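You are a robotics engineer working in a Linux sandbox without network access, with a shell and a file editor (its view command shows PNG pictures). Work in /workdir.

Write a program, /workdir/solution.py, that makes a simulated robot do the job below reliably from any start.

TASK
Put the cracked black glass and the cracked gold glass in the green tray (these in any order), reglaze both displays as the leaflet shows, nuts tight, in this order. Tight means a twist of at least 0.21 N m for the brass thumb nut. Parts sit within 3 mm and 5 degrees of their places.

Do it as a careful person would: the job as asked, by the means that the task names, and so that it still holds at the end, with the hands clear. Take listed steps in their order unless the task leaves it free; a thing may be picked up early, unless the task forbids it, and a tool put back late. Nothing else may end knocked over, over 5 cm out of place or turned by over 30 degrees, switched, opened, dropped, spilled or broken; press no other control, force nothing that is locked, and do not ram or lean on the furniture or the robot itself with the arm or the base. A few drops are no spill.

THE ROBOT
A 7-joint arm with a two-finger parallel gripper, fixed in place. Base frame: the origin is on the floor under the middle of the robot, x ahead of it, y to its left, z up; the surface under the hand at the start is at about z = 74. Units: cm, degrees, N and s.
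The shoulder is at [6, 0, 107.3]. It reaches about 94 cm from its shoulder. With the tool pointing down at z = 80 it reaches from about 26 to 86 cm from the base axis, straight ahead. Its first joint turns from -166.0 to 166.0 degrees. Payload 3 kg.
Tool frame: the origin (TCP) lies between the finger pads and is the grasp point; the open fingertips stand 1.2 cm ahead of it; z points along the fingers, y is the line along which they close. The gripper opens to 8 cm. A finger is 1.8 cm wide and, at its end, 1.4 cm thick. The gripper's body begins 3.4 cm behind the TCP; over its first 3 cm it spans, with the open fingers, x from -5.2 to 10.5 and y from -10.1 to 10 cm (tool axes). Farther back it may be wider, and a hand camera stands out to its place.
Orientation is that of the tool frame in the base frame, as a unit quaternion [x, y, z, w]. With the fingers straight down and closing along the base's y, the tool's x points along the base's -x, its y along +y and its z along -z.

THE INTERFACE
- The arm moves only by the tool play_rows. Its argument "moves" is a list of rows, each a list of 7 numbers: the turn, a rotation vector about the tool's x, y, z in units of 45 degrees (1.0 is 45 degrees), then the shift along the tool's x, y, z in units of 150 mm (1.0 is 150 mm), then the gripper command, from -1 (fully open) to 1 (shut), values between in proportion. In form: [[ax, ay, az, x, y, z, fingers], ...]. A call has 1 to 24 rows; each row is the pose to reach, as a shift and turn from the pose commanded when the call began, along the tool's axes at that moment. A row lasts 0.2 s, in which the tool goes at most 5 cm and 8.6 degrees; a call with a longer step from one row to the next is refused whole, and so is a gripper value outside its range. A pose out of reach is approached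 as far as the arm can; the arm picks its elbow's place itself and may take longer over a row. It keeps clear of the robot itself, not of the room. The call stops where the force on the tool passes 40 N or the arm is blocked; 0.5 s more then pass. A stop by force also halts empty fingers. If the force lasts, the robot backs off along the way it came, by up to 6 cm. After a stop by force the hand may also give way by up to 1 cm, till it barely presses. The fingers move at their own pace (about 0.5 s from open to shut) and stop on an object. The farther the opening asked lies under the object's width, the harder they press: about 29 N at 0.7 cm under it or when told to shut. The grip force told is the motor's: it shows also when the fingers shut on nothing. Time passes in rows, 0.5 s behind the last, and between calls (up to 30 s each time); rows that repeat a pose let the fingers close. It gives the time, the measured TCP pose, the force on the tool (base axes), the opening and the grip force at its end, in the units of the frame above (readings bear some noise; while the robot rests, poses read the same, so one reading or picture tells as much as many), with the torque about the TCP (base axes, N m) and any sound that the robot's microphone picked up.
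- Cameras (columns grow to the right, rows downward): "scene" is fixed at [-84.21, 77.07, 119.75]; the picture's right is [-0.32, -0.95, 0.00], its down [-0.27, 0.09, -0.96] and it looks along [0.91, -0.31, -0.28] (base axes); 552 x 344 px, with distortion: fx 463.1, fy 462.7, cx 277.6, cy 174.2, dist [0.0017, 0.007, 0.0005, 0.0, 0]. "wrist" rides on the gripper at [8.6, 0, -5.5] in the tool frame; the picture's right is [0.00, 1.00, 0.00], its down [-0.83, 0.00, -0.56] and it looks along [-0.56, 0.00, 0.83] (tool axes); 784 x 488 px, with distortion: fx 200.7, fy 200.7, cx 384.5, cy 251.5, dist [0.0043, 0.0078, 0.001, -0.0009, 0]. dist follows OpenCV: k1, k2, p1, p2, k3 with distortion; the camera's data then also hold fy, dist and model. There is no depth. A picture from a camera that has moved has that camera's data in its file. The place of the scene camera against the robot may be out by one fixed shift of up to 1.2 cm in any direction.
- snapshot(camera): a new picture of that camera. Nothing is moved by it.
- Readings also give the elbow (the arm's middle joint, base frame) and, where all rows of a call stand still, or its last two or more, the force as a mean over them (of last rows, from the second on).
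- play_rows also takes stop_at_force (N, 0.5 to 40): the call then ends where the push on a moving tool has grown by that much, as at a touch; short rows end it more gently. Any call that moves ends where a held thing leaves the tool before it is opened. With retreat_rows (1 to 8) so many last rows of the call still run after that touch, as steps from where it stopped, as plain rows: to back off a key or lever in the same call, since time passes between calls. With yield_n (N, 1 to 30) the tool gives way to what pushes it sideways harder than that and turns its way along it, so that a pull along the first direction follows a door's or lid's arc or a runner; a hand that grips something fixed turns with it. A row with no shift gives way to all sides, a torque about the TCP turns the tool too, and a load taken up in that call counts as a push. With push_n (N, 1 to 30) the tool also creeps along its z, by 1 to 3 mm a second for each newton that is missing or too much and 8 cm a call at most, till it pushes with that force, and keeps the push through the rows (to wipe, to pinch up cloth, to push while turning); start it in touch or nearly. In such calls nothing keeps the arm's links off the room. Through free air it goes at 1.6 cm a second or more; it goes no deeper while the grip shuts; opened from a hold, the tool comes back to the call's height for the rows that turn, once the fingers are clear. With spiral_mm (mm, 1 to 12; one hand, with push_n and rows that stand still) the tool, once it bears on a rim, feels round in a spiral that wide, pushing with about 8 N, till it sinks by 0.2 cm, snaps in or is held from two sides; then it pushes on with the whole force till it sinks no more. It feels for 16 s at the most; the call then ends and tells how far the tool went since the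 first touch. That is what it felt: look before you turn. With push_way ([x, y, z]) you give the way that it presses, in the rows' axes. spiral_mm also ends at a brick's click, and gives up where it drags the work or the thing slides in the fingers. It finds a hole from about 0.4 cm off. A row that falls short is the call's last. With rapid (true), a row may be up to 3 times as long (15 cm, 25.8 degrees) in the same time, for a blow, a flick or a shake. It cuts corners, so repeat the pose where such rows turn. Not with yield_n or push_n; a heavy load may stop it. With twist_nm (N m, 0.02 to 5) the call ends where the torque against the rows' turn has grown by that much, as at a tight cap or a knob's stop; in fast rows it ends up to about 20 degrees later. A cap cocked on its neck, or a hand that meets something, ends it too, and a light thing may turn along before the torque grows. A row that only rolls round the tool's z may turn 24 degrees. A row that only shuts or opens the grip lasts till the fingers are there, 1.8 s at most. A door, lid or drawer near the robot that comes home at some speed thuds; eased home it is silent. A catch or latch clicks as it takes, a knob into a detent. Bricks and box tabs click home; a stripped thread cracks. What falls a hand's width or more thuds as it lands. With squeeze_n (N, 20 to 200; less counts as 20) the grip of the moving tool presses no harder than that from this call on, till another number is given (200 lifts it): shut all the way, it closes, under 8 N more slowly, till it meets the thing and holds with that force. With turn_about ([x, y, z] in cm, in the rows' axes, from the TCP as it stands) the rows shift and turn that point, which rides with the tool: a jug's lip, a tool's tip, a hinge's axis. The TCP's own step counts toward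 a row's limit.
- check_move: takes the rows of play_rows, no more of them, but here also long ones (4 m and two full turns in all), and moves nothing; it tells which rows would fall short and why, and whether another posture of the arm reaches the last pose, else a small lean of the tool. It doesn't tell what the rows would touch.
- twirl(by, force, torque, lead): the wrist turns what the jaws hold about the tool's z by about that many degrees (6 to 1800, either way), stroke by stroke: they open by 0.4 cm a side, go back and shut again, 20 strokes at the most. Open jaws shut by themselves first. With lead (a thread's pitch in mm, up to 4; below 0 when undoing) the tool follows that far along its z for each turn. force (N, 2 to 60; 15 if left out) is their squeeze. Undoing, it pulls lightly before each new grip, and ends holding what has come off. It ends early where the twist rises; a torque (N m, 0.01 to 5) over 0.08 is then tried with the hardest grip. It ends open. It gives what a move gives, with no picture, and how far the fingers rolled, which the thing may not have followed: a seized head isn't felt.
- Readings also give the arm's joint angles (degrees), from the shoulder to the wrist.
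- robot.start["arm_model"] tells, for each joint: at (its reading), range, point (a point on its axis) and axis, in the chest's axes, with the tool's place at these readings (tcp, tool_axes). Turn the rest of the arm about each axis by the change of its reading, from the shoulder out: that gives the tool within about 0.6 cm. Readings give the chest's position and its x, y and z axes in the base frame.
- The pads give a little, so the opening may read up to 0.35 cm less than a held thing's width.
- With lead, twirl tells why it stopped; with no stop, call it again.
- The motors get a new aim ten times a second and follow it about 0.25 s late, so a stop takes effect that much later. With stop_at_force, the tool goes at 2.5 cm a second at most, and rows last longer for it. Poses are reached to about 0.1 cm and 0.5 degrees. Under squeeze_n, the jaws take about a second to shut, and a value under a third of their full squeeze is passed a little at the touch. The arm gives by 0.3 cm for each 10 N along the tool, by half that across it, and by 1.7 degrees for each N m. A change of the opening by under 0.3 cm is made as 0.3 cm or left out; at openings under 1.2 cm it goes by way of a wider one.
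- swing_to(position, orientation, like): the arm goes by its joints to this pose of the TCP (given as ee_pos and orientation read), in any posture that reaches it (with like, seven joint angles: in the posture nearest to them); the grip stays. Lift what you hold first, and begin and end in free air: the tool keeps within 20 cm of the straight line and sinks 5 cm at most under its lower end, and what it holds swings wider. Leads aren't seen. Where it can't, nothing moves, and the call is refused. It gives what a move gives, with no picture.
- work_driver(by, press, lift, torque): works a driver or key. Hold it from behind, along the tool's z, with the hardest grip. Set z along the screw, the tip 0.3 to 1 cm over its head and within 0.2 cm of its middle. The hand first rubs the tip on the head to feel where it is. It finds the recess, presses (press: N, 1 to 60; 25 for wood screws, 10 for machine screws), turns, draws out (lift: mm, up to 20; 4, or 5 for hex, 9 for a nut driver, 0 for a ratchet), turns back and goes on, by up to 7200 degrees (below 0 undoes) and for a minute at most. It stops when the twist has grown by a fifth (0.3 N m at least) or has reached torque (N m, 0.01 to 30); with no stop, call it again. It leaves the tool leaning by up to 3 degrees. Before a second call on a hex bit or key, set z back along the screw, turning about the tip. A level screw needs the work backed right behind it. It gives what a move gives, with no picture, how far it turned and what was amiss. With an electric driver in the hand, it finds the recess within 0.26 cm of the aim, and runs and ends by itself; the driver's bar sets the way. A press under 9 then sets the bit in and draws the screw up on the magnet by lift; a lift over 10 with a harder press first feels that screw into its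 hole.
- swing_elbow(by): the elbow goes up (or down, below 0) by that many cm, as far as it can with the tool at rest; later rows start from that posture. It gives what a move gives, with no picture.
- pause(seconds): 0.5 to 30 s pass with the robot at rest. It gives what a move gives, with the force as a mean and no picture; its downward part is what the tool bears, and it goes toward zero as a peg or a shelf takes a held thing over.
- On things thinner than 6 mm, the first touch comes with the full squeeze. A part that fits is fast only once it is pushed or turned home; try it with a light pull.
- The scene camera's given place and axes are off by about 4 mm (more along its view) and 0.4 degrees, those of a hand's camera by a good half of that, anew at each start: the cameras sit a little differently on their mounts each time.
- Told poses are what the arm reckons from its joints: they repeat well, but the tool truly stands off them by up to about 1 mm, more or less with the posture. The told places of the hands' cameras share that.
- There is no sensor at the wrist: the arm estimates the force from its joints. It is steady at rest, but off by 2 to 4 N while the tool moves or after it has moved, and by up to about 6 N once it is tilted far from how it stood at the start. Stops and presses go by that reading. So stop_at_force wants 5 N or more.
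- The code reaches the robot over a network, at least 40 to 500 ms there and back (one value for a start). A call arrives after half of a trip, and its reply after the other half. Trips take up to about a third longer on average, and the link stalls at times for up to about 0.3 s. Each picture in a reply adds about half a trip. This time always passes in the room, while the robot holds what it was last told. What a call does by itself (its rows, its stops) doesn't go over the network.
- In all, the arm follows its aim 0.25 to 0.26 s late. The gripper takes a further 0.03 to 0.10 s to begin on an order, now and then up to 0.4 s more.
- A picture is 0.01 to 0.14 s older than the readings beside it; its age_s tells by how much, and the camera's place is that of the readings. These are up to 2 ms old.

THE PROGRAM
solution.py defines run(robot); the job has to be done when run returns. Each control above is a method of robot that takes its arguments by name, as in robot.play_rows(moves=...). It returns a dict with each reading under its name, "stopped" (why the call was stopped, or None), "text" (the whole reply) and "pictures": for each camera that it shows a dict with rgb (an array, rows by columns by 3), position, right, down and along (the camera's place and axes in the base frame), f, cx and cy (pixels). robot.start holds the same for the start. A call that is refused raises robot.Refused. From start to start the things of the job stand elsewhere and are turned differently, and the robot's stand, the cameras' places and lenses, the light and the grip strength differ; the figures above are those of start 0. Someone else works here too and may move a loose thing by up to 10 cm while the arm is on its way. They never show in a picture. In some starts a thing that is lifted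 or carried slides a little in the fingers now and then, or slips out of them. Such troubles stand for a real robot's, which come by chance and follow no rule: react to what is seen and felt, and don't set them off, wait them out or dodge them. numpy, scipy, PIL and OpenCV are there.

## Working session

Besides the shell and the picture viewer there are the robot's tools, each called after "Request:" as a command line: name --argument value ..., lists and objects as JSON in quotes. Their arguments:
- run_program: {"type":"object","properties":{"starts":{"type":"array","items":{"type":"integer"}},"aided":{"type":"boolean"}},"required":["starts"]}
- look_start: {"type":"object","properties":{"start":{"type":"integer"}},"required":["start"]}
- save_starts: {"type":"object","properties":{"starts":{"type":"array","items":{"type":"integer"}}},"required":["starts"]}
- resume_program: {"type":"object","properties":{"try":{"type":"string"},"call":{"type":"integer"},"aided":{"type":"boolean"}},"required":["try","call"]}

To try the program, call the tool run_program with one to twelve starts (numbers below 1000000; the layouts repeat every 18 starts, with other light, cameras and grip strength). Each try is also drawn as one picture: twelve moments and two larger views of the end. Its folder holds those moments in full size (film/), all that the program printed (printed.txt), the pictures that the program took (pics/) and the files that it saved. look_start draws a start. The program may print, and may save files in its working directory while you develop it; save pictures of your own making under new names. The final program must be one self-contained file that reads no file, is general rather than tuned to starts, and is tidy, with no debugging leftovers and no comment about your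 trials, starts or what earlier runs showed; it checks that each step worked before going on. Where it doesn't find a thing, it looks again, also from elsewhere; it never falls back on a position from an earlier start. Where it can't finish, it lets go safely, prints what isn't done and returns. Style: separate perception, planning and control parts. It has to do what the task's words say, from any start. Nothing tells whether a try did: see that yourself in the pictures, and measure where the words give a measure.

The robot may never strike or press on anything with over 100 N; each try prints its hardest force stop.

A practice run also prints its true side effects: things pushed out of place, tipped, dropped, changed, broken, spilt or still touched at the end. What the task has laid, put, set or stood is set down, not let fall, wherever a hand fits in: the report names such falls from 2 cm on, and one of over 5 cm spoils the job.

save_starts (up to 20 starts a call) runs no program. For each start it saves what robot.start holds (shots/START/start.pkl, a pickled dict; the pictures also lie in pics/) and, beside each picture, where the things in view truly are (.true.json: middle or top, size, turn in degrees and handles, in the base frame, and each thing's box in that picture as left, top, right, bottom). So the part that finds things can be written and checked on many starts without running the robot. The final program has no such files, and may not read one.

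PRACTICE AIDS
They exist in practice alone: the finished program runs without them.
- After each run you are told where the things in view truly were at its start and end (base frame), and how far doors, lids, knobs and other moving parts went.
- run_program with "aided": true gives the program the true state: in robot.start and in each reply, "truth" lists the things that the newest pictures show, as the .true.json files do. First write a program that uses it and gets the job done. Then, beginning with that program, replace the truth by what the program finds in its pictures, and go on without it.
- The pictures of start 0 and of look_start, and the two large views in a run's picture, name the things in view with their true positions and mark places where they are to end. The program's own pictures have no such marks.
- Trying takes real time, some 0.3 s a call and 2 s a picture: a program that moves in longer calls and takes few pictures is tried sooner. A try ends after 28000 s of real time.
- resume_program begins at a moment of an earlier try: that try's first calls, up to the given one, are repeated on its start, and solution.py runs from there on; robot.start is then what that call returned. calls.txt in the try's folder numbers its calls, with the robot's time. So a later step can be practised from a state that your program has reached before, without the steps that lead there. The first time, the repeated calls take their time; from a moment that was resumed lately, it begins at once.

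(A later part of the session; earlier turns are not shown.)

```bash
cd /workdir && cat src/d_planning.py
```

```text
# ============================================================================
# Planning
# ============================================================================

POINTING_DOWN = motion([0, 0, 0, 0, 180, 0])
FINGERTIPS = 1.2                  # ahead of the TCP
WRIST_TURN = (-108.0, 203.0)      # the tool's heading, counted from the arm's own direction
WRIST_BEHIND, WRIST_ASIDE, WRIST_REACH = 20.7, 8.8, 71.2
HAND = np.vstack([grid((-3.3, 3.3), (-10.1, 10.1), -3.4, 1.5), grid((-5.2, 10.5), (-3, 3), -3.4, 1.5)])
ARM = np.vstack([HAND[HAND[:, 0] < -3] - [0, 0, depth] for depth in (1.5, 3, 5)]
                + [grid((-7, 7), (-7, 7), z, 3.5) for z in (-10, -18, -28)])
LEANS = (0, 6, 12, 18, 24, 30, -6, -12, -18)
RELEASE_GAP = 0.3                 # between each finger and a part that is let go
HIGHEST_RELEASE = 1.3             # over a seat, where the fingers cannot go lower
LONGEST_DRAG = 12
FREE_BENCH = (-45, -18), (36, 30)                 # its corners in the mould's frame
QUARTER_TURN = (-25, 62)          # the leans of the tool between which a part is turned on a pedestal


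def tool_pose(x, y, z, heading, pitch=0.0, roll=0.0):
    """The tool pointing down, with its camera looking towards `heading`."""
    return pose(x, y, z, heading) @ motion([0, 0, 0, roll, pitch, 0]) @ POINTING_DOWN


def heading_of(tool):
    return yaw_of(tool @ POINTING_DOWN)


def at_height(frame, z):
    return raised(frame, z - frame[2, 3])


class Kinematics:
    """What the arm can reach, and the way between two poses that its wrist allows."""

    def __init__(self, start):
        self.shoulder = np.add(start["chest position"], start["arm_model"]["point"][0])

    def bearing(self, tool):
        wrist = tool[:3, 3] - WRIST_BEHIND * tool[:3, 2] - self.shoulder
        return np.degrees(np.arctan2(wrist[1], wrist[0]))

    def wrist_turn(self, tool, near=np.mean(WRIST_TURN)):
        return near + wrap(heading_of(tool) - self.bearing(tool) - near)

    def slack(self, tool):
        """How many cm the arm could stretch or fold farther; below 0 if a pose is out of reach."""
        to_flange = tool[:3, 3] - WRIST_BEHIND * tool[:3, 2] - self.shoulder
        axial = to_flange @ tool[:3, 2]
        radial = np.sqrt(to_flange @ to_flange - axial ** 2) - WRIST_ASIDE
        return min(WRIST_REACH - np.hypot(axial, radial), radial - 15)

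    def reaches(self, tool):
        return self.slack(tool) > 0 and WRIST_TURN[0] < self.wrist_turn(tool) < WRIST_TURN[1]

    def strain(self, tool):
        """A cost for a pose near the arm's limits; infinite if it, or the way down to it, is out of reach."""
        if not (self.reaches(tool) and self.reaches(raised(tool, 6))):
            return np.inf
        turn = self.wrist_turn(tool)
        return abs(turn - 20) / 60 + 0.5 * max(turn - 185, 0) + 8 * max(1.0 - self.slack(tool), 0)

    def path(self, start, wrist_turn, targets, stride):
        """Poses along straight lines through the targets, at most `stride` cm apart."""
        def numbers(tool, turn):
            lean = tool[:3, :3] @ tool_pose(0, 0, 0, heading_of(tool))[:3, :3].T
            return np.r_[tool[:3, 3], Rotation.from_matrix(lean).as_rotvec(degrees=True),
                         self.bearing(tool) + turn]

        wrist_turn = self.wrist_turn(start, wrist_turn)
        waypoints = [numbers(start, wrist_turn)]
        for target in targets:
            turn = self.wrist_turn(target, wrist_turn)
            if abs(turn - wrist_turn) > 20:
                turn = self.wrist_turn(target)
            wrist_turn, change = turn, numbers(target, turn) - waypoints[-1]
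            count = max(1, int(np.ceil(max(np.linalg.norm(change[:3]) / stride,
                                           np.hypot(np.linalg.norm(change[3:6]), change[6]) / 7.5))))
            strides = np.r_[0.35, 0.7, np.ones(count - 1), 0.7, 0.35] if count > 2 else np.ones(count)
            waypoints += list(waypoints[-1] + np.outer(np.cumsum(strides) / strides.sum(), change))
        return [motion(w[:6]) @ tool_pose(0, 0, 0, w[6]) for w in waypoints[1:]]


class Relief:
    """The top faces of all that the hand must not touch, over a level floor."""

    def __init__(self, bodies, floor):
        frames = np.array([place @ middle for place, faces in bodies for middle, _ in faces]).reshape(-1, 4, 4)
        frames[:, :3, 2] = (0, 0, 1)
        self.inverses = np.linalg.inv(frames)
        self.halves = np.array([halves for _, faces in bodies for _, halves in faces]).reshape(-1, 2)
        self.floor = floor

    def clearances(self, points, margin=0.0):
        """How far each point can sink before it meets a face that is widened by a margin."""
        local = self.inverses[:, :3, :3] @ points.T + self.inverses[:, :3, 3:]
        over = (abs(local[:, :2]) < self.halves[..., None] + margin).all(1)
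        return np.minimum(local[:, 2].min(0, where=over, initial=np.inf), points[:, 2] - self.floor)

    def room(self, points, margin=0.0):
        return self.clearances(points, margin).min(initial=np.inf)

    def bed(self, kind, frame):
        """The pose in which a part comes to rest on what lies under it."""
        room = self.clearances(transform(frame, kind.underside))
        under = room > -0.35
        if not under.any():
            return frame
        plane = np.c_[np.ones(under.sum()), kind.underside[under, :2]]
        sink, along_x, along_y = linprog([-1, 0, 0], plane, room[under], bounds=[(-9, 9), (-1, 1), (-1, 1)]).x
        return raised(frame, -sink) @ motion([0, 0, 0, *np.degrees([-along_y, along_x]), 0])

    def slide(self, kind, frame, way):
        """The poses of a part, cm by cm, as it is dragged till it is stopped; and whether it grazes anything."""
        core = (abs(kind.underside[:, :2]) < np.array(kind.size[:2]) / 2 - 0.5).all(1)
        for _ in range(LONGEST_DRAG):
            points = transform(frame, kind.underside)
            free = self.clearances(points) > -0.15
            if any(self.room(points[free & core] + [*share * way, 0]) < -0.15 for share in (0.25, 0.5, 0.75, 1)):
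                return
            frame = self.bed(kind, pose(*way) @ frame)
            yield frame, self.room(transform(frame, kind.underside), 0.25) < -0.35


def finger_points(narrowest, widest):
    """Points on the undersides of the fingers as they move between two openings."""
    back = widest / 2 + 1.4
    finger = np.vstack([grid((-0.9, 0.9), (narrowest / 2, back), FINGERTIPS, 0.45),
                        grid((-1.1, 1.1), (back, back + 1.5), -0.8, 0.6)])
    return np.vstack([finger, finger * [1, -1, 1]])


@dataclass(eq=False)
class Part:
    kind: Kind
    pose: np.ndarray
    hold: np.ndarray = None       # its pose in the tool's frame, while it is in the hand
    host: "Part" = None           # the tray or the mould, once it is in its place there
    handled: bool = False         # whether it has been in the hand
    misses: list = field(default_factory=list)    # tool poses at which it could not be taken
    drags: list = field(default_factory=list)     # directions in which it has been dragged

    def tool_for(self, goal, height=0.0):
        """The pose of the tool that holds it this high over a goal."""
        return raised(goal, height) @ np.linalg.inv(self.hold)


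@dataclass
class Seat:
    """Where a part is to end, and how it gets there."""
    host: Part                    # the tray or the mould
    place: np.ndarray             # in the frame of the host
    guided: float                 # the height over the seat from which guides surround it
    slack: tuple = (0.3, 0.27)    # how far its corners may end off: sideways and upwards
    studded: bool = False         # whether the way down over studs may have to be felt for
    walled: bool = False          # whether a part can be led in along a wall
    symmetry: float = 360.0       # the turn after which any part lies as well in it

    @property
    def pose(self):
        return self.host.pose @ self.place

    def poses(self, kind):
        return [self.pose @ pose(yaw=turn) for turn in np.arange(0, 360, min(kind.symmetry, self.symmetry))]

    def nearest(self, kind, frame):
        return min(self.poses(kind), key=lambda goal: kind.displacement(goal, frame))

    def holds(self, kind, frame, lift=0.0):
        """Whether a part at this pose is in the seat, or no more than `lift` over it."""
        goal = self.nearest(kind, frame)
        rise = kind.rise(goal, frame)
        return (not kind.righting and kind.displacement(goal, frame) < self.slack[0]
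                and -0.6 < rise.min() and rise.max() < self.slack[1] + lift)


class TraySeat(Seat):
    def holds(self, kind, frame, lift=0.0):
        """Whether a part lies anywhere inside the tray."""
        corners = transform(np.linalg.solve(self.host.pose, frame), kind.corners)
        return (abs(corners) < (TRAY.size[0] / 2, TRAY.size[1] / 2, 2.0 + lift)).all()


@dataclass
class Grasp:
    tool: np.ndarray              # in the part's frame
    opening: float                # of the fingers on their way down
    roll: float                   # by which the fingers will turn the part as they shut
    cost: float


@dataclass
class Stroke:
    """The fingertips bear on a part and move sideways, to bring it where it can be taken."""
    tool: np.ndarray              # as they touch it
    opening: float
    shift: np.ndarray


class Planner:
    """Chooses how the hand goes about a part, given what lies round it."""

    def __init__(self, relief, mould, kinematics):
        self.relief, self.mould, self.kinematics = relief, mould, kinematics

    def awkwardness(self, tool):
        """A cost for a hand that is near the arm's limits, or far out from where the bench is known to be free."""
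        distance = np.linalg.norm(transform(tool, HAND) - self.mould[:3, 3], axis=1).max()
        return self.kinematics.strain(tool) + 0.5 * max(distance - 30, 0)

    def shortfall(self, tool, span, gap, clearance):
        """How far the tool has to stay over a pose for open fingers to keep clear, and what that costs."""
        hand = self.relief.room(transform(tool, HAND), 0.8) - 0.5
        fingers = [self.relief.room(transform(tool, finger_points(span + 2 * margin, span + 2 * gap)), margin)
                   for margin in (0.08, 0.4)]
        needed, wanted = (max(0.0, clearance - min(room, hand)) for room in fingers)
        return needed, 10 * needed + 8 * min(wanted - needed, 1.0)

    def release(self, kind, tool):
        """How far over a pose the tool lets go, and what that costs."""
        height, cost = self.shortfall(tool, kind.grip.span, RELEASE_GAP, 0.1)
        return height, cost + self.kinematics.strain(tool) if height < HIGHEST_RELEASE else np.inf

    def goal(self, part, goals):
        """Of equally good poses for a part in the hand, the one that the arm suits best, or None."""
        costs = [self.release(part.kind, part.tool_for(goal))[1] for goal in goals]
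        return goals[np.argmin(costs)] if np.isfinite(min(costs)) else None

    def grasp(self, part, goals, least=np.inf):
        """The best way, under a cost of `least`, to hold a part both where it lies and at a goal; or None.

        The fingers go as deep as there is room for, so that a part may slide in them and still be held.
        For a thin part they bear lightly on what it lies on.
        """
        kind, best = part.kind, None
        grip, thickness = kind.grip, kind.size[2]
        clearance = min(0.15, thickness - 0.4)
        for roll, lean, offset, heading in product(grip.rolls, LEANS, grip.offsets, grip.headings):
            cost = (1.5 if lean < 0 else 1.0) * abs(lean) + 1.5 * abs(roll) + 0.5 * offset ** 2 - 0.4 * offset
            if cost >= least:
                continue
            tool = (part.pose @ pose(yaw=heading) @ tool_pose(offset, 0, grip.tips, 0, lean)
                    @ motion([0, 0, 0, roll, 0, 0]) @ pose(z=-FINGERTIPS))
            cost += self.awkwardness(tool)
            cost += 10 * sum(np.linalg.norm(step_between(miss, tool)) < 4 for miss in part.misses)
            if cost >= least:
                continue
            leaning, rolling = abs(np.sin(np.radians([lean, roll])))
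            span = grip.span + thickness * rolling
            options = [(*self.shortfall(tool, span, gap, clearance), gap) for gap in (0.7, 0.45, 0.25)]
            rise, crowding, gap = min(options, key=lambda option: option[1] - 5 * option[2])
            if grip.tips + rise - clearance - 0.9 * leaning + span / 2 * rolling > 0.65 * thickness:
                continue
            cost += crowding + 5 * (0.7 - gap)
            held = np.linalg.solve(part.pose, raised(tool, rise))
            if cost < least:
                cost += min((self.release(kind, goal @ held @ motion([0, 0, 0, -roll, 0, 0]))[1] for goal in goals),
                            default=np.inf)
            if cost < least:
                best, least = Grasp(held, span + 2 * gap, roll, cost), cost
        return best

    def drag(self, part, goals):
        """The stroke that drags a part to where it lies flat and is easy to take, or None."""
        kind, best, least = part.kind, None, 90.0
        for way in map(unit, yaw_of(part.pose) + np.arange(0, 360, 22.5)):
            outlay = 12 * sum(way @ tried > 0.8 for tried in part.drags) - 20 * way @ part.pose[:2, 2]
            frames, costs = [part.pose], [np.inf]
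            for frame, grazes in self.relief.slide(kind, part.pose, way):
                frames.append(frame)
                outlay += 1.5 + 5 * grazes
                if outlay >= least or self.overhang(frame) > self.overhang(part.pose):
                    break
                grasp = tilt_of(frame) < 3 and self.grasp(Part(kind, frame), goals, least - outlay)
                costs.append(grasp.cost if grasp else np.inf)
                total = outlay + min(max(costs[-margin:]) + 12 * (3 - margin) for margin in (1, 2, 3))
                if total < least:
                    strokes = (self.stroke(kind, frames, lead * way) for lead in (0, 2, 3.5, 4.5))
                    stroke = next(filter(None, strokes), None)
                    if stroke is None:
                        break
                    best, least = stroke, total
        return best

    def overhang(self, frame):
        """How far a pose lies outside the stretch of bench that is known to be free."""
        place = np.linalg.solve(self.mould, frame)[:2, 3]
        return abs(place - place.clip(*FREE_BENCH)).max()

    def stroke(self, kind, frames, lead):
        """How the hand follows a part through some poses, bearing on it so far from its middle; or None."""
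        opening, slope, spot = max(kind.grip.span / 2 - 0.7, 0), frames[0][:2, 2], lead @ frames[0][:2, :2]
        if (abs(spot) > np.maximum(np.array(kind.size[:2]) / 2 - 1, 0.3)).any():
            return None
        tops = [transform(frame, (*spot, kind.size[2])) for frame in frames]
        ways = [[tool_pose(x, y, z + FINGERTIPS, heading) for x, y, z in tops] for heading in range(0, 360, 15)]
        costs = [max(map(self.awkwardness, (tools[0], tools[-1]))) + 20 * abs(slope @ tools[0][:2, 1])
                 + sum(self.shortfall(tool, opening, 0, 0)[1] for tool in tools) if self.clear(tools, opening)
                 else np.inf for tools in ways]
        tools = ways[np.argmin(costs)]
        return Stroke(tools[0], opening, tops[-1][:2] - tops[0][:2]) if np.isfinite(min(costs)) else None

    def clear(self, tools, opening):
        return all(self.shortfall(tool, opening, 0, 0)[0] == 0 for tool in tools)

    def perches(self, kind, pedestals):
        """The best few poses on some pedestals in which a part can be turned upright."""
        def cost(perch):
            tools = [raised(tool, height) for turn in quarter_turns(kind, perch) for tool in turn for height in (0, 1)]
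            outwards = abs(wrap(heading_of(tools[0]) - self.kinematics.bearing(tools[0]))) if tools else 0
            if (outwards > 115 or self.relief.room(transform(perch, kind.underside)) < -0.1
                    or not all(map(self.kinematics.reaches, tools))
                    or any(self.relief.room(transform(tool, ARM), 0.3) < 0 for tool in tools)
                    or any(self.shortfall(tool, kind.righting.span, 0.5, 0)[0] > 0 for tool in tools)):
                return np.inf
            grips = [perch @ tool_pose(0, 0, kind.grip.tips + FINGERTIPS, heading) for heading in (0, 180)]
            return abs(outwards - 80) / 20 + min(self.release(kind, tool)[1] + self.awkwardness(tool) for tool in grips)

        perches = [top @ pose(yaw=yaw) @ kind.righting.perch for top in pedestals for yaw in range(0, 360, 15)]
        costs = [cost(perch) for perch in perches]
        return [perches[k] for k in np.argsort(costs)[:3] if np.isfinite(costs[k])]


def quarter_turns(kind, perch):
    """The poses of the tool before and after each turn that brings a perched part upright."""
    place = perch @ np.linalg.inv(kind.righting.perch)
    return [[place @ tool_pose(x, 0, z, 0, lean) @ pose(z=-FINGERTIPS - 0.05)
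             for (x, z), lean in zip(turn, QUARTER_TURN)] for turn in kind.righting.turns]


def slanted_way(kind, goal, rim, end):
    """Poses that dip one end of a flat part into its pocket, push it to the wall and level the part."""
    pivot = pose(0, end * kind.size[1] / 2)
    return [goal @ pose(0, end * y, rim + z) @ pivot @ motion([0, 0, 0, -end * slant, 0, 0]) @ np.linalg.inv(pivot)
            for y, z, slant in ((-0.2, 0.3, 3), (-0.2, -0.3, 3), (0.13, -0.3, 3), (0.13, -0.3, 0))]


def nudge(caught):
    """How far to aim off a seat, in its axes, after a part was caught at these poses against it."""
    pattern = [(0, 0), (0, 0), (1, 0), (-1, 0), (0, 0), (0, 1), (0, -1), (1, 1), (-1, -1)]
    downhill = sum(p[:2, 2] / np.linalg.norm(p[:2, 2]) for p in caught if tilt_of(p) > 1.2)
    return 0.06 * (np.clip(downhill, -2, 2) + np.array(pattern[len(caught) % len(pattern)]))


def pocket(near_bar, far_bar, x, z):
    """The middle of the pocket between two guide bars that face each other."""
    near, far = transform(near_bar, (x, 0.2, 0)), transform(far_bar, (-x, 0.2, 0))
    along = far - near
    return pose(*(near + far)[:2] / 2, z, np.degrees(np.arctan2(-along[0], along[1])))
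```

```bash
cd /workdir && cat src/e_control.py
```

```text
# ============================================================================
# Control
# ============================================================================

class Unfinished(Exception):
    """A step of the job cannot be done."""


class Arm:
    """Moves the tool to poses in the base frame and takes pictures with its camera.

    Each move returns why the robot stopped early, or None.
    """
    WIDEST = 8.0

    def __init__(self, robot):
        self.robot = robot
        self.reading = robot.start
        self.kinematics = Kinematics(robot.start)
        self.calibration = Calibration()
        self.mount = np.linalg.solve(self.tool, camera_pose(robot.start["pictures"]["wrist"]))
        self.asked_opening = self.WIDEST
        self.aim = self.tool      # the pose that the robot was last told; its rows count from there

    @property
    def tool(self):
        turn = Rotation.from_quat(self.reading["orientation"]).as_rotvec(degrees=True)
        return motion(np.r_[self.reading["ee_pos"], turn])

    @property
    def opening(self):
        return self.reading["grip_width"]

    def play(self, poses, **options):
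        fingers = 1 - 2 * self.asked_opening / self.WIDEST
        for first in range(0, len(poses), 24):
            batch = poses[first:first + 24]
            steps = [step_between(self.aim, p) for p in batch]
            rows = [[*map(float, s[3:] / 45), *map(float, s[:3] / 15), float(fingers)] for s in steps]
            self.reading = self.robot.play_rows(moves=rows, **options)
            lag = step_between(batch[-1], self.tool)
            shift, turn = np.linalg.norm(lag.reshape(2, 3), axis=1)
            followed = shift < 0.14 and turn < 0.7 and not self.reading["stopped"]
            self.aim = batch[-1] @ motion(0.3 * lag) if followed else self.tool
            if self.reading["stopped"] or shift > 1.5 or turn > 3:
                return self.reading["stopped"] or "the arm fell short"
        return None

    def route(self, *targets, stride=4.5):
        return self.kinematics.path(self.tool, -self.reading["joint angles"][6], targets, stride)

    def move(self, *targets, stride=4.5):
        poses = self.route(*targets, stride=stride)
        return self.play(poses + poses[-1:] * 2)

    def travel(self, target, ceiling, stride=4.5):
        """Go up to the height `ceiling`, across, and gently down to a pose."""
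        start = self.tool
        over = at_height(target, max(ceiling, target[2, 3]))
        if apart(start, target) < 1.5 and np.linalg.norm(step_between(start, target)[3:]) < 8:
            return self.move(at_height(target, max(start[2, 3], target[2, 3])), target, stride=1.5)
        stopped = self.move(at_height(start, max(ceiling, start[2, 3])), over, stride=stride)
        return stopped or (self.move(target, stride=1.5) if over[2, 3] > target[2, 3] else None)

    def settle(self, target):
        """Take out what is left of the way to a pose, in hops too long for the motors to ignore."""
        for _ in range(3):
            error = step_between(self.tool, target)
            if np.linalg.norm(error[:3]) < 0.04 and np.linalg.norm(error[3:]) < 0.2:
                break
            stopped = self.move(raised(target, 0.3), raised(target, 0.3), target, stride=1.0)
            if stopped:
                return stopped
        return None

    def lower(self, target, force=7.0, stride=0.24):
        """Go slowly to a pose just below; a touch ends the move."""
        start = self.tool
        step = step_between(start, target)
        count = max(1, int(np.linalg.norm(step[:3]) / stride))
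        poses = [start @ motion(step * k / count) for k in range(1, count + 1)]
        return self.play(poses + [target] * 2, stop_at_force=force)

    def feel_way_down(self):
        """Press lightly and circle, till what is held finds its studs and sinks."""
        return self.play([self.aim] * 3, push_n=6, spiral_mm=2, push_way=[float(-z) for z in self.tool[2, :3]])

    def rub(self, shift):
        """Move sideways while pressing lightly down."""
        return self.play([pose(*shift * k / 24) @ self.aim for k in range(1, 25)], push_n=6)

    def lift(self, height):
        return self.move(raised(self.tool, height), stride=1.0)

    def set_opening(self, opening):
        self.asked_opening = float(np.clip(opening, 0, self.WIDEST))
        return self.play([self.aim] * 3)

    def twirl(self, angle, squeeze, torque, pitch):
        self.reading = self.robot.twirl(by=float(angle), force=squeeze, torque=torque, lead=10 * pitch)
        self.aim, self.asked_opening = self.tool, self.opening
        return self.reading["stopped"]

    def squeeze(self, force):
        """Shut the jaws with a force, as far as they are strong enough."""
        self.asked_opening = 0.0
        self.play([self.aim] * 8, squeeze_n=force)
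        corrected = force * force / max(self.reading["gripper_force"], 1.0)
        self.play([self.aim] * 5, squeeze_n=float(min(corrected, 200)))

    def resists_turning(self, force):
        """Turn a many-sided thing; returns whether it stays while the jaws ride up over its corners."""
        start, opening = self.tool, self.asked_opening
        self.squeeze(force)
        readings = [self.opening]
        for angle in range(5, 70, 5):
            if self.play([start @ pose(yaw=angle)] * 3):
                break
            readings.append(self.opening)
        self.set_opening(opening)
        return max(readings - np.minimum.accumulate(readings)) > 0.045

    def look(self):
        shot = self.robot.snapshot(camera="wrist")["pictures"]["wrist"]
        picture = Picture(shot, self.calibration, self.tool @ self.mount)
        picture.cover_gripper(self.tool, self.opening)
        return picture


# How far a pose may be off, in the part's axes: lying flat at a known height, lying anyhow, after a fall.
FLAT = (0.5, 0.5, 0.04, 0.1, 0.1, 3.0)
ANYHOW = (0.5, 0.5, 0.3, 3.0, 3.0, 3.0)
FALLEN = (1.0, 1.0, 1.0, 12.0, 12.0, 6.0)
CONVINCING, CERTAIN = 0.5, 0.65   # merits of a sighting that is believed, and of one that ends a search


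class Bench:
    """What is known of the things on the bench; carries the camera round to find out."""
    # Tool poses in the mould's frame, as the arguments of tool_pose.
    CALIBRATION_VIEWS = [(0, 3, 14, 90), (-10, 4, 12, 90), (-3, 0, 11, 180), (-6, 0, 15, 180, 22),
                         (10, 4, 12, 90), (3, 0, 11, 5), (0, 7, 14, 90, 25),
                         (-5, 3, 13, 90, 0, 22), (5, 3, 13, 90, 0, -22)]
    SURVEYS = [[(28, -8, 24, 90), (0, -8, 24, 90), (-30, -8, 24, 90)],
               [(-36, 0, 20, 110), (-20, -14, 20, 70), (-12, 5, 20, 90),
                (12, 5, 20, 90), (16, -14, 20, 110), (28, 0, 20, 70)]]
    EXTENT = (54, 33)             # of the bench round the mould
    LOOSE_KINDS = (TRAY, NEW_GLASS, PAD, GOLD_GLASS, BAR, NUT, PLATE, BLACK_GLASS)

    def __init__(self, arm):
        self.arm = arm
        self.fixture = Part(MOULD, pose())
        self.leaflets = []
        self.pedestals = []       # the tops of those on which flat parts are supplied
        self.parts = []

    @property
    def mould(self):
        return self.fixture.pose

    @property
    def surface(self):
        return self.mould @ pose(z=-BASE_HEIGHT)

    def relief(self, without=None, floor=0.0):
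        bodies = [(leaflet, LEAFLET.faces) for leaflet in self.leaflets] + [(top, REST) for top in self.pedestals]
        bodies += [(first @ pose(side * REST_PITCH / 2), REST_LINK)
                   for first, second in combinations(self.pedestals, 2) for side in (1, -1)
                   if apart(first @ pose(side * REST_PITCH), second) < 1.2]
        bodies += [(part.pose, part.kind.faces) for part in [self.fixture, *self.parts]
                   if part is not without and part.hold is None]
        return Relief(bodies, self.surface[2, 3] + floor)

    def planner(self, without=None):
        return Planner(self.relief(without), self.mould, self.arm.kinematics)

    @property
    def load(self):
        """The part in the hand, or None."""
        return next((part for part in self.parts if part.hold is not None), None)

    def go_to(self, target):
        """Bring the tool to a pose, over all that lies on the way, and no higher than that takes."""
        arm, load = self.arm, self.load
        riders = [finger_points(*sorted([arm.opening, arm.asked_opening])), HAND + [0, 0, 0.5]]
        if load:
            riders.append(transform(load.hold, grid(*load.kind.ranges, -0.6, 1.5)))
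        relief, riders = self.relief(floor=TALLEST_PART), np.vstack(riders)
        route = [arm.tool, *arm.route(at_height(target, arm.tool[2, 3]), stride=1.5)]
        room = min(relief.room(transform(tool, riders), 1.0) for tool in route)
        return arm.travel(target, arm.tool[2, 3] - room + (0.6 if load else 1.5), 3.0 if load else 4.5)

    def look(self):
        """A picture in which what the hand holds is disregarded."""
        picture, load = self.arm.look(), self.load
        if load:
            picture.cover(transform(self.arm.tool @ load.hold, load.kind.corners))
        return picture

    def view(self, tool):
        """A picture from a pose, or as near to it as the arm reaches."""
        inwards = (self.arm.kinematics.shoulder - tool[:3, 3]) * [1, 1, 0]
        for share in np.arange(0, 0.4, 0.03):
            nearer = pose(*share * inwards) @ tool
            if self.arm.kinematics.reaches(nearer):
                self.go_to(nearer)
                break
        return self.look()

    def views_of(self, place, stands=((-4, 90), (4, 90))):
        """Pictures of a place and what is round it, each from so far to its side and with such a heading."""
        x, y, _ = np.linalg.solve(self.mould, place)[:3, 3]
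        return [self.view(self.mould @ tool_pose(np.clip(x, -45, 28) + side, np.clip(y + 1, -19, 14), 13, heading))
                for side, heading in stands]

    def survey(self, views):
        return [self.view(self.mould @ tool_pose(*view)) for view in views]

    def under(self, place):
        """The spot of the bench under a pose."""
        return self.surface @ pose(*np.linalg.solve(self.mould, place)[:2, 3])

    def find_mould(self):
        """Find the mould and calibrate the wrist camera on it."""
        for picture in self.distant_pictures():
            score, guess = search(EMPTY_MOULD, [picture], pose(30, 0, BENCH_HEIGHT + BASE_HEIGHT),
                                  (55, 80), count=1, scale=2.0)[0]
            if score < 0.3:
                continue
            self.fixture.pose = guess
            self.arm.move(at_height(self.arm.tool, max(self.arm.tool[2, 3], guess[2, 3] + 24)))
            sightings = detect(EMPTY_MOULD, [self.view(guess @ tool_pose(0, 3, 22, 90))], guess, (10, 10),
                               (0, -3, 3), (1, 1, 1, 0.01, 0.01, 3))
            if not sightings or sightings[0].merit < 0.4:
                continue
            self.fixture.pose = levelled(sightings[0].pose)
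            sighting = calibrate(self.arm.calibration, self.survey(self.CALIBRATION_VIEWS), self.mould)
            if sighting.support > 0.6:
                self.fixture.pose = sighting.pose
                return
        raise Unfinished("the bonding mould was not found")

    def distant_pictures(self):
        yield self.arm.look()
        yield Picture(self.arm.robot.start["pictures"]["scene"], Calibration())
        for bearing in (30, -30, 80, -80):
            self.arm.travel(pose(yaw=bearing) @ tool_pose(42, 0, BENCH_HEIGHT + 34, 0), BENCH_HEIGHT + 34)
            yield self.arm.look()

    def take_stock(self):
        pictures = self.survey(self.SURVEYS[0])
        matches = search(LEAFLET, pictures, self.surface @ pose(-15, 25), (70, 12),
                         turns=np.arange(-21, 22, 1.5), count=6, scale=2.0)
        for score, leaflet in matches:
            if score > 0.25 and all(apart(leaflet, other) > 36 for other in self.leaflets):
                self.leaflets.append(fit(LEAFLET, leaflet, pictures, (0.01, 0.5, 0.01, 0.01, 0.01, 2)).pose)
        for kind in self.LOOSE_KINDS:
            sightings = detect(kind, pictures, self.surface, self.EXTENT, (kind.height,), FLAT)
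            for sighting in self.unexplained(sightings, pictures, CONVINCING)[:kind.count]:
                self.enter(kind, sighting.pose)

    def enter(self, kind, frame):
        """Add a part to the stock, and with it what it is supplied on."""
        part = Part(kind, frame)
        self.parts.append(part)
        supplied = at_height(levelled(frame), self.surface[2, 3] + kind.height)
        if abs(kind.rise(frame, supplied)).max() < 0.6:
            part.pose = supplied
            if kind in (GOLD_GLASS, BLACK_GLASS):
                self.enter(DISPLAY, supplied @ DISPLAY_UNDER_GLASS)
            elif kind.height:
                self.pedestals.append(supplied)
        return part

    def unexplained(self, sightings, pictures, least_merit, sought=None):
        """The sightings that lie in free space and that no known part accounts for; the best first."""
        def buried(sighting):
            bodies = [(leaflet, LEAFLET.faces) for leaflet in self.leaflets]
            bodies += [(self.mould, MOULD.faces[:1])] if sighting.kind.grip else []
            return Relief(bodies, self.surface[2, 3]).room(transform(sighting.pose, sighting.kind.corners), -0.7) < -1

        def accounts_for(part, sighting):
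            return (sighting.kind.grip and apart(sighting.pose, part.pose) < 0.6 * min(sighting.kind.size[:2])
                    and fit(part.kind, part.pose, pictures, FLAT, WIDELY).merit > sighting.merit - 0.1)

        known = [part for part in self.parts if part.kind.grip and part is not sought and part.hold is None]
        clear = [s for s in sightings if s.merit > least_merit * (1.25 if s.kind in (TEETH_UP, TEETH_DOWN) else 1.0)]
        return [s for s in sorted(clear, key=lambda s: -s.merit)
                if not buried(s) and not any(accounts_for(part, s) for part in known)]

    def recognise(self, kind, pictures, area, extent, least_merit, sought):
        """Sightings of a part, however it may lie."""
        sightings = detect(kind, pictures, area, extent, (kind.height,), FLAT)
        for posture in POSTURES.get(kind.name, [kind]) if kind.grip else ():
            sightings += detect(posture, pictures, area, extent, range(5), FALLEN, posture.tumbles)
        return self.unexplained(sightings, pictures, least_merit, sought)

    def searches(self, near):
        """Pictures, with the area that they cover: round the pose `near` first, then all over the bench."""
        if near is not None:
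            yield self.views_of(near), self.under(near), (15, 15)
        for views in self.SURVEYS:
            yield self.survey(views), self.surface, self.EXTENT

    def look_for(self, kind, near=None, sought=None):
        """A sighting of a part of a kind, confirmed from three sides."""
        examined, sightings = [], []
< truncated lines 309-310 >
...   hints = self.recognise(kind, pictures, area, extent, 0.6 * CONVINCING, sought)
            for hint in islice((h for h in hints if all(apart(h.pose, place) > 2 for place in examined)), 3):
                examined.append(hint.pose)
                close = self.views_of(hint.pose, ((0, 150), (0, 90), (0, 30)))
                sightings += self.recognise(kind, close, self.under(hint.pose), (4, 4), CONVINCING, sought)
                if any(sighting.merit > CERTAIN for sighting in sightings):
                    return max(sightings, key=lambda s: s.merit)
        if sightings:
            return max(sightings, key=lambda s: s.merit)
        raise Unfinished(f"the {kind.name} was not found")

    def find(self, kind, near):
        """The waiting part of a kind that lies nearest to a pose."""
        waiting = [part for part in self.parts if part.kind is kind and not part.host]
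        if waiting:
            return min(waiting, key=lambda part: apart(part.pose, near))
        sighting = self.look_for(kind)
        return self.enter(sighting.kind, sighting.pose)

    def find_again(self, part):
        """Find a part that has fallen or been moved. A bar that seems to have swapped its ends has rolled over."""
        sighting = self.look_for(part.kind, part.pose, part)
        swapped = part.handled and part.kind in END_FOR_END and sighting.pose[:2, 0] @ part.pose[:2, 0] < 0
        part.kind = END_FOR_END[sighting.kind] if swapped else sighting.kind
        part.pose = sighting.pose @ pose(yaw=180 * swapped)
        part.pose = self.settled(part)[0]

    def settled(self, part):
        """A part's pose, level on what is under it if it lies about so; and how far that may be off."""
        bed = self.relief(part).bed(part.kind, part.pose)
        flat = tilt_of(bed) < 1 and abs(part.kind.rise(part.pose, bed)).max() < 0.35
        return (bed, FLAT) if flat else (part.pose, ANYHOW)

    def refresh(self, part, pictures):
        """Correct the pose of a part that is in view; returns by how much, or None if it is not there."""
        guess, spread = self.settled(part)
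        kinds = POSTURES[NUT.name] if part.kind.name == NUT.name else [part.kind]
        sighting = max((fit(kind, guess, pictures, spread, WIDELY) for kind in kinds),
                       key=lambda s: s.merit + 0.05 * (s.kind is part.kind))
        if sighting.merit < 0.8 * CONVINCING:
            return None
        change = np.linalg.norm(step_between(part.pose, sighting.pose)[:3])
        part.kind, part.pose = sighting.kind, sighting.pose
        return change

    def has_moved(self, host, picture):
        """Whether a picture tells against where the tray or the mould is thought to stand."""
        sighting = fit(host.kind, host.pose, [picture], FLAT, WIDELY)
        return sighting.support < 0.17 or host.kind.displacement(host.pose, sighting.pose) > 0.5

    def locate(self, host):
        """Measure anew where the tray or the mould stands; what lies in it goes along."""
        guess = host.pose
        for _ in range(2):
            sighting = fit(host.kind, guess, self.views_of(guess), FLAT, WIDELY)
            if sighting.merit > 0.9 * CONVINCING:
                guess = sighting.pose
                break
            guess = self.look_for(host.kind, guess).pose
        if host.kind.displacement(host.pose, guess) > 0.1:
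            change = at_height(levelled(guess), host.pose[2, 3]) @ np.linalg.inv(host.pose)
            for part in [host] + [part for part in self.parts if part.host is host]:
                part.pose = change @ part.pose


class Handler:
    """Picks parts up and sets them down, looking before and after each move that counts."""

    def __init__(self, arm, bench):
        self.arm, self.bench = arm, bench
        self.taken_at = None      # the pose of the part in the hand, and the tool's, as it was taken

    def transfer(self, part, seat):
        """Bring a part to its seat, from wherever it lies or falls."""
        bench = self.bench
        for attempt in range(12):
            if (not part.kind.righting and self.pick(part, seat.poses(part.kind))
                    and self.place(part, seat) and self.check(part, seat)):
                break
            self.put_back()
            bench.find_again(part)
            bench.locate(seat.host)
            if not seat.holds(part.kind, part.pose):
                self.make_ready(part, seat)
            elif attempt or not bench.planner(part).grasp(part, seat.poses(part.kind)):
                break
        else:
            raise Unfinished(f"the {part.kind.name} could not be brought into its place")
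        part.host = seat.host
        return part

    def make_ready(self, part, seat):
        """Shift or turn a stray part till it lies so that it can be taken."""
        for _ in range(6):
            planner, kind = self.bench.planner(part), part.kind
            goals = planner.perches(kind, self.bench.pedestals) if kind.righting else seat.poses(kind)
            if planner.grasp(part, goals) is None or len(part.misses) > 2:
                stroke = planner.drag(part, goals)
                if stroke is None:
                    return
                self.shove(part, stroke)
            elif not kind.righting:
                return
            elif self.pick(part, goals):
                self.turn_over(part, goals)
            self.put_back()
            self.bench.find_again(part)

    def shove(self, part, stroke):
        """Drag a part, if it is still seen in its place when the fingers are over it."""
        arm, bench = self.arm, self.bench
        arm.asked_opening = stroke.opening
        change = None if bench.go_to(raised(stroke.tool, 4)) else bench.refresh(part, [arm.look()])
        if change is not None and change < 0.7 and not arm.move(raised(stroke.tool, 2.0), stride=1.0):
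            arm.lower(raised(stroke.tool, -0.5), force=5, stride=0.12)
            arm.rub(stroke.shift)
            part.pose = pose(*stroke.shift) @ part.pose
            part.drags.append(stroke.shift / np.linalg.norm(stroke.shift))
            part.misses.clear()
        arm.lift(4)

    def turn_over(self, part, perches):
        """Set the part in the hand on a pedestal and roll it upright there."""
        arm, bench, kind = self.arm, self.bench, part.kind
        perch = bench.planner().goal(part, perches) if self.measure_hold(part) else None
        if perch is None or not self.set_down(part, part.tool_for(perch, self.drop(part, perch))):
            return
        if not kind.righting.turns or bench.refresh(part, [arm.look()]) is None or part.kind is not kind:
            return
        span, turns = kind.righting.span, quarter_turns(kind, at_height(levelled(part.pose), perch[2, 3]))
        arm.asked_opening = span + 1.0
        bench.go_to(raised(turns[0][0], 2.5))
        for start, end in turns:
            if not (arm.move(raised(start, 0.3), stride=1.0) or arm.settle(raised(start, 0.3)) or arm.lower(start)):
                arm.set_opening(span - 0.8)
                if abs(arm.opening - span) < 0.45 and not arm.move(raised(start, 0.8), raised(end, 0.8)):
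                    arm.lower(end, stride=0.12)
            arm.set_opening(span + 1.0)
        arm.move(raised(arm.tool, 4), tool_pose(*raised(arm.tool, 7)[:3, 3], heading_of(arm.tool)))

    def pick(self, part, goals):
        """Take a part so that it can be set down at one of the goals; returns whether it is in the hand."""
        arm, bench, grip = self.arm, self.bench, part.kind.grip
        grasp, picture = self.approach(part, goals)
        if grasp is None:
            return False
        tool = part.pose @ grasp.tool
        over = raised(tool, 0.5 + part.kind.size[2] - min(grip.tips, 0))
        if not (arm.move(over, stride=1.0) or arm.settle(over)):
            arm.lower(tool, force=10, stride=0.14)
        change = bench.refresh(part, [picture, arm.look()])
        part.misses.append(tool)
        if change is None or change > 0.35 or arm.tool[2, 3] > tool[2, 3] + 0.45:
            arm.lift(4)
            return False
        arm.set_opening(grip.span - 0.8)
        if abs(arm.opening - grip.span) > 0.45:
            self.let_go(part)
            return False
        self.taken_at, part.handled = (part.pose, arm.tool), True
        contact = arm.tool @ pose(z=0.8)
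        part.hold = pose(z=0.8) @ motion([0, 0, 0, grasp.roll, 0, 0]) @ np.linalg.solve(contact, part.pose)
        part.hold[1, 3] = 0.0
        arm.lift(1)
        if self.holds(part):
            part.misses.clear()
        return part.hold is not None

    def approach(self, part, goals):
        """Bring the open fingers over a part; returns the grasp and the picture that confirms it."""
        arm, bench, kind = self.arm, self.bench, part.kind
        for _ in range(4):
            grasp = bench.planner(part).grasp(part, goals)
            if grasp is None:
                break
            arm.asked_opening = grasp.opening
            if bench.go_to(raised(part.pose @ grasp.tool, 3.5 - min(kind.grip.tips, 0))):
                part.misses.append(part.pose @ grasp.tool)
                break
            picture = arm.look()
            change = bench.refresh(part, [picture])
            if change is None or part.kind is not kind:
                break
            if change < 0.3:
                return grasp, picture
        return None, None

    def holds(self, part):
        """Whether the part is still between the fingers; if not, it is taken to lie under them."""
        if part.hold is not None:
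            part.pose = self.arm.tool @ part.hold
        if self.arm.opening < part.kind.grip.span - 0.5:
            part.hold = None
        return part.hold is not None

    def measure_hold(self, part):
        """See how the part sits in the fingers now; returns whether it still does."""
        if not self.holds(part):
            return False
        tool = self.arm.tool
        contact = pose(*transform(tool, (0, 0, 0.4)), heading_of(tool))
        sighting = track(part.kind, part.pose, [self.arm.look()], contact)
        if sighting.merit > 0.6 * CONVINCING:
            part.hold, part.pose = np.linalg.solve(tool, sighting.pose), sighting.pose
        return True

    def carry(self, part, seat):
        """Bring the part in the hand over its seat; returns the pose it is to take there, or None."""
        bench = self.bench
        for located in (False, True):
            goal = bench.planner().goal(part, seat.poses(part.kind))
            if goal is None:
                return None
            bench.go_to(part.tool_for(goal, seat.guided + 2.0))
            if not self.measure_hold(part):
                return None
            if located or not bench.has_moved(seat.host, bench.look()):
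                return goal
            bench.locate(seat.host)

    def place(self, part, seat):
        """Bring the part in the hand into its seat and let go of it; returns whether that was done."""
        arm = self.arm
        goal = self.carry(part, seat)
        if goal is None:
            return False
        caught = []
        for _ in range(12):
            aim = goal @ pose(*nudge(caught))
            if not self.hover(part, aim, max(seat.guided, self.drop(part, aim)) + 0.3):
                return False
            drop = self.drop(part, aim)
            if drop > HIGHEST_RELEASE:
                return False
            if caught and seat.walled and drop < seat.guided - 0.3:
                self.lead_in(part, aim, seat.guided)
            arm.lower(part.tool_for(aim, drop))
            if seat.studded and self.holds(part) and part.pose[2, 3] > aim[2, 3] + drop + 0.25:
                arm.feel_way_down()
            if not self.measure_hold(part):
                return False
            if not seat.holds(part.kind, part.pose, drop + 0.06):
                caught.append(np.linalg.solve(goal, part.pose))
            elif drop < seat.guided or part.kind.displacement(goal, part.pose) < 0.3 * seat.slack[0]:
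                self.let_go(part)
                return True
            arm.lift(max(goal[2, 3] + seat.guided + 0.6 - part.pose[2, 3], 0.6))
        return False

    def drop(self, part, goal):
        """How far over its goal the part is when the fingers can go no lower."""
        return self.bench.planner().release(part.kind, part.tool_for(goal))[0]

    def hover(self, part, goal, height):
        """Hold the part exactly over a pose, by what the camera sees of it."""
        self.arm.move(part.tool_for(goal, height), stride=1.0)
        for _ in range(3):
            if not self.measure_hold(part):
                return False
            target = part.tool_for(goal, height)
            correction = np.linalg.norm(step_between(self.arm.tool, target)[:3])
            self.arm.settle(target)
            if correction < 0.2:
                break
        return self.holds(part)

    def lead_in(self, part, goal, rim):
        """Bring a flat part into a tight pocket, the end nearer to the fingers first."""
        end = np.copysign(1, np.linalg.inv(part.hold)[1, 3])
        over, dipped, pushed, level = map(part.tool_for, slanted_way(part.kind, goal, rim, end))
        if not (self.arm.move(over, stride=1.0) or self.arm.lower(dipped)):
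            self.arm.move(pushed, level, stride=0.25)

    def let_go(self, part):
        self.arm.set_opening(max(self.arm.opening, part.kind.grip.span + 2 * RELEASE_GAP))
        part.hold = None
        clear = self.arm.tool @ pose(z=-2)
        self.arm.move(clear, raised(clear, 2), stride=1.0)

    def set_down(self, part, tool):
        """Let go of the part in the hand at a pose of the tool; returns whether it got that far."""
        self.bench.go_to(raised(tool, 2.5))
        if not self.holds(part):
            return False
        self.arm.lower(tool, stride=0.14)
        self.holds(part)
        self.let_go(part)
        return True

    def put_back(self):
        """Set what is in the hand down where it was taken from."""
        part = self.bench.load
        if part and self.holds(part):
            origin, tool = self.taken_at
            shift = origin[:2, 3] - (tool @ part.hold)[:2, 3]
            self.set_down(part, pose(*shift) @ tool)

    def check(self, part, seat):
        """Whether a part that was let go lies in its seat."""
        arm, bench = self.arm, self.bench
        pictures, aside = [arm.look()], raised(arm.tool @ motion([1.5, 2.0, 0, 0, 0, 0]), 3)
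        if bench.has_moved(seat.host, pictures[0]):
            bench.locate(seat.host)
        for last in (False, True):
            sighting = fit(part.kind, at_height(part.pose, seat.pose[2, 3]), pictures, ANYHOW)
            if sighting.merit > 0.8 * CONVINCING and seat.holds(part.kind, sighting.pose):
                part.pose = sighting.pose
                return True
            if not last:
                pictures.append(bench.view(aside))
        return False
```

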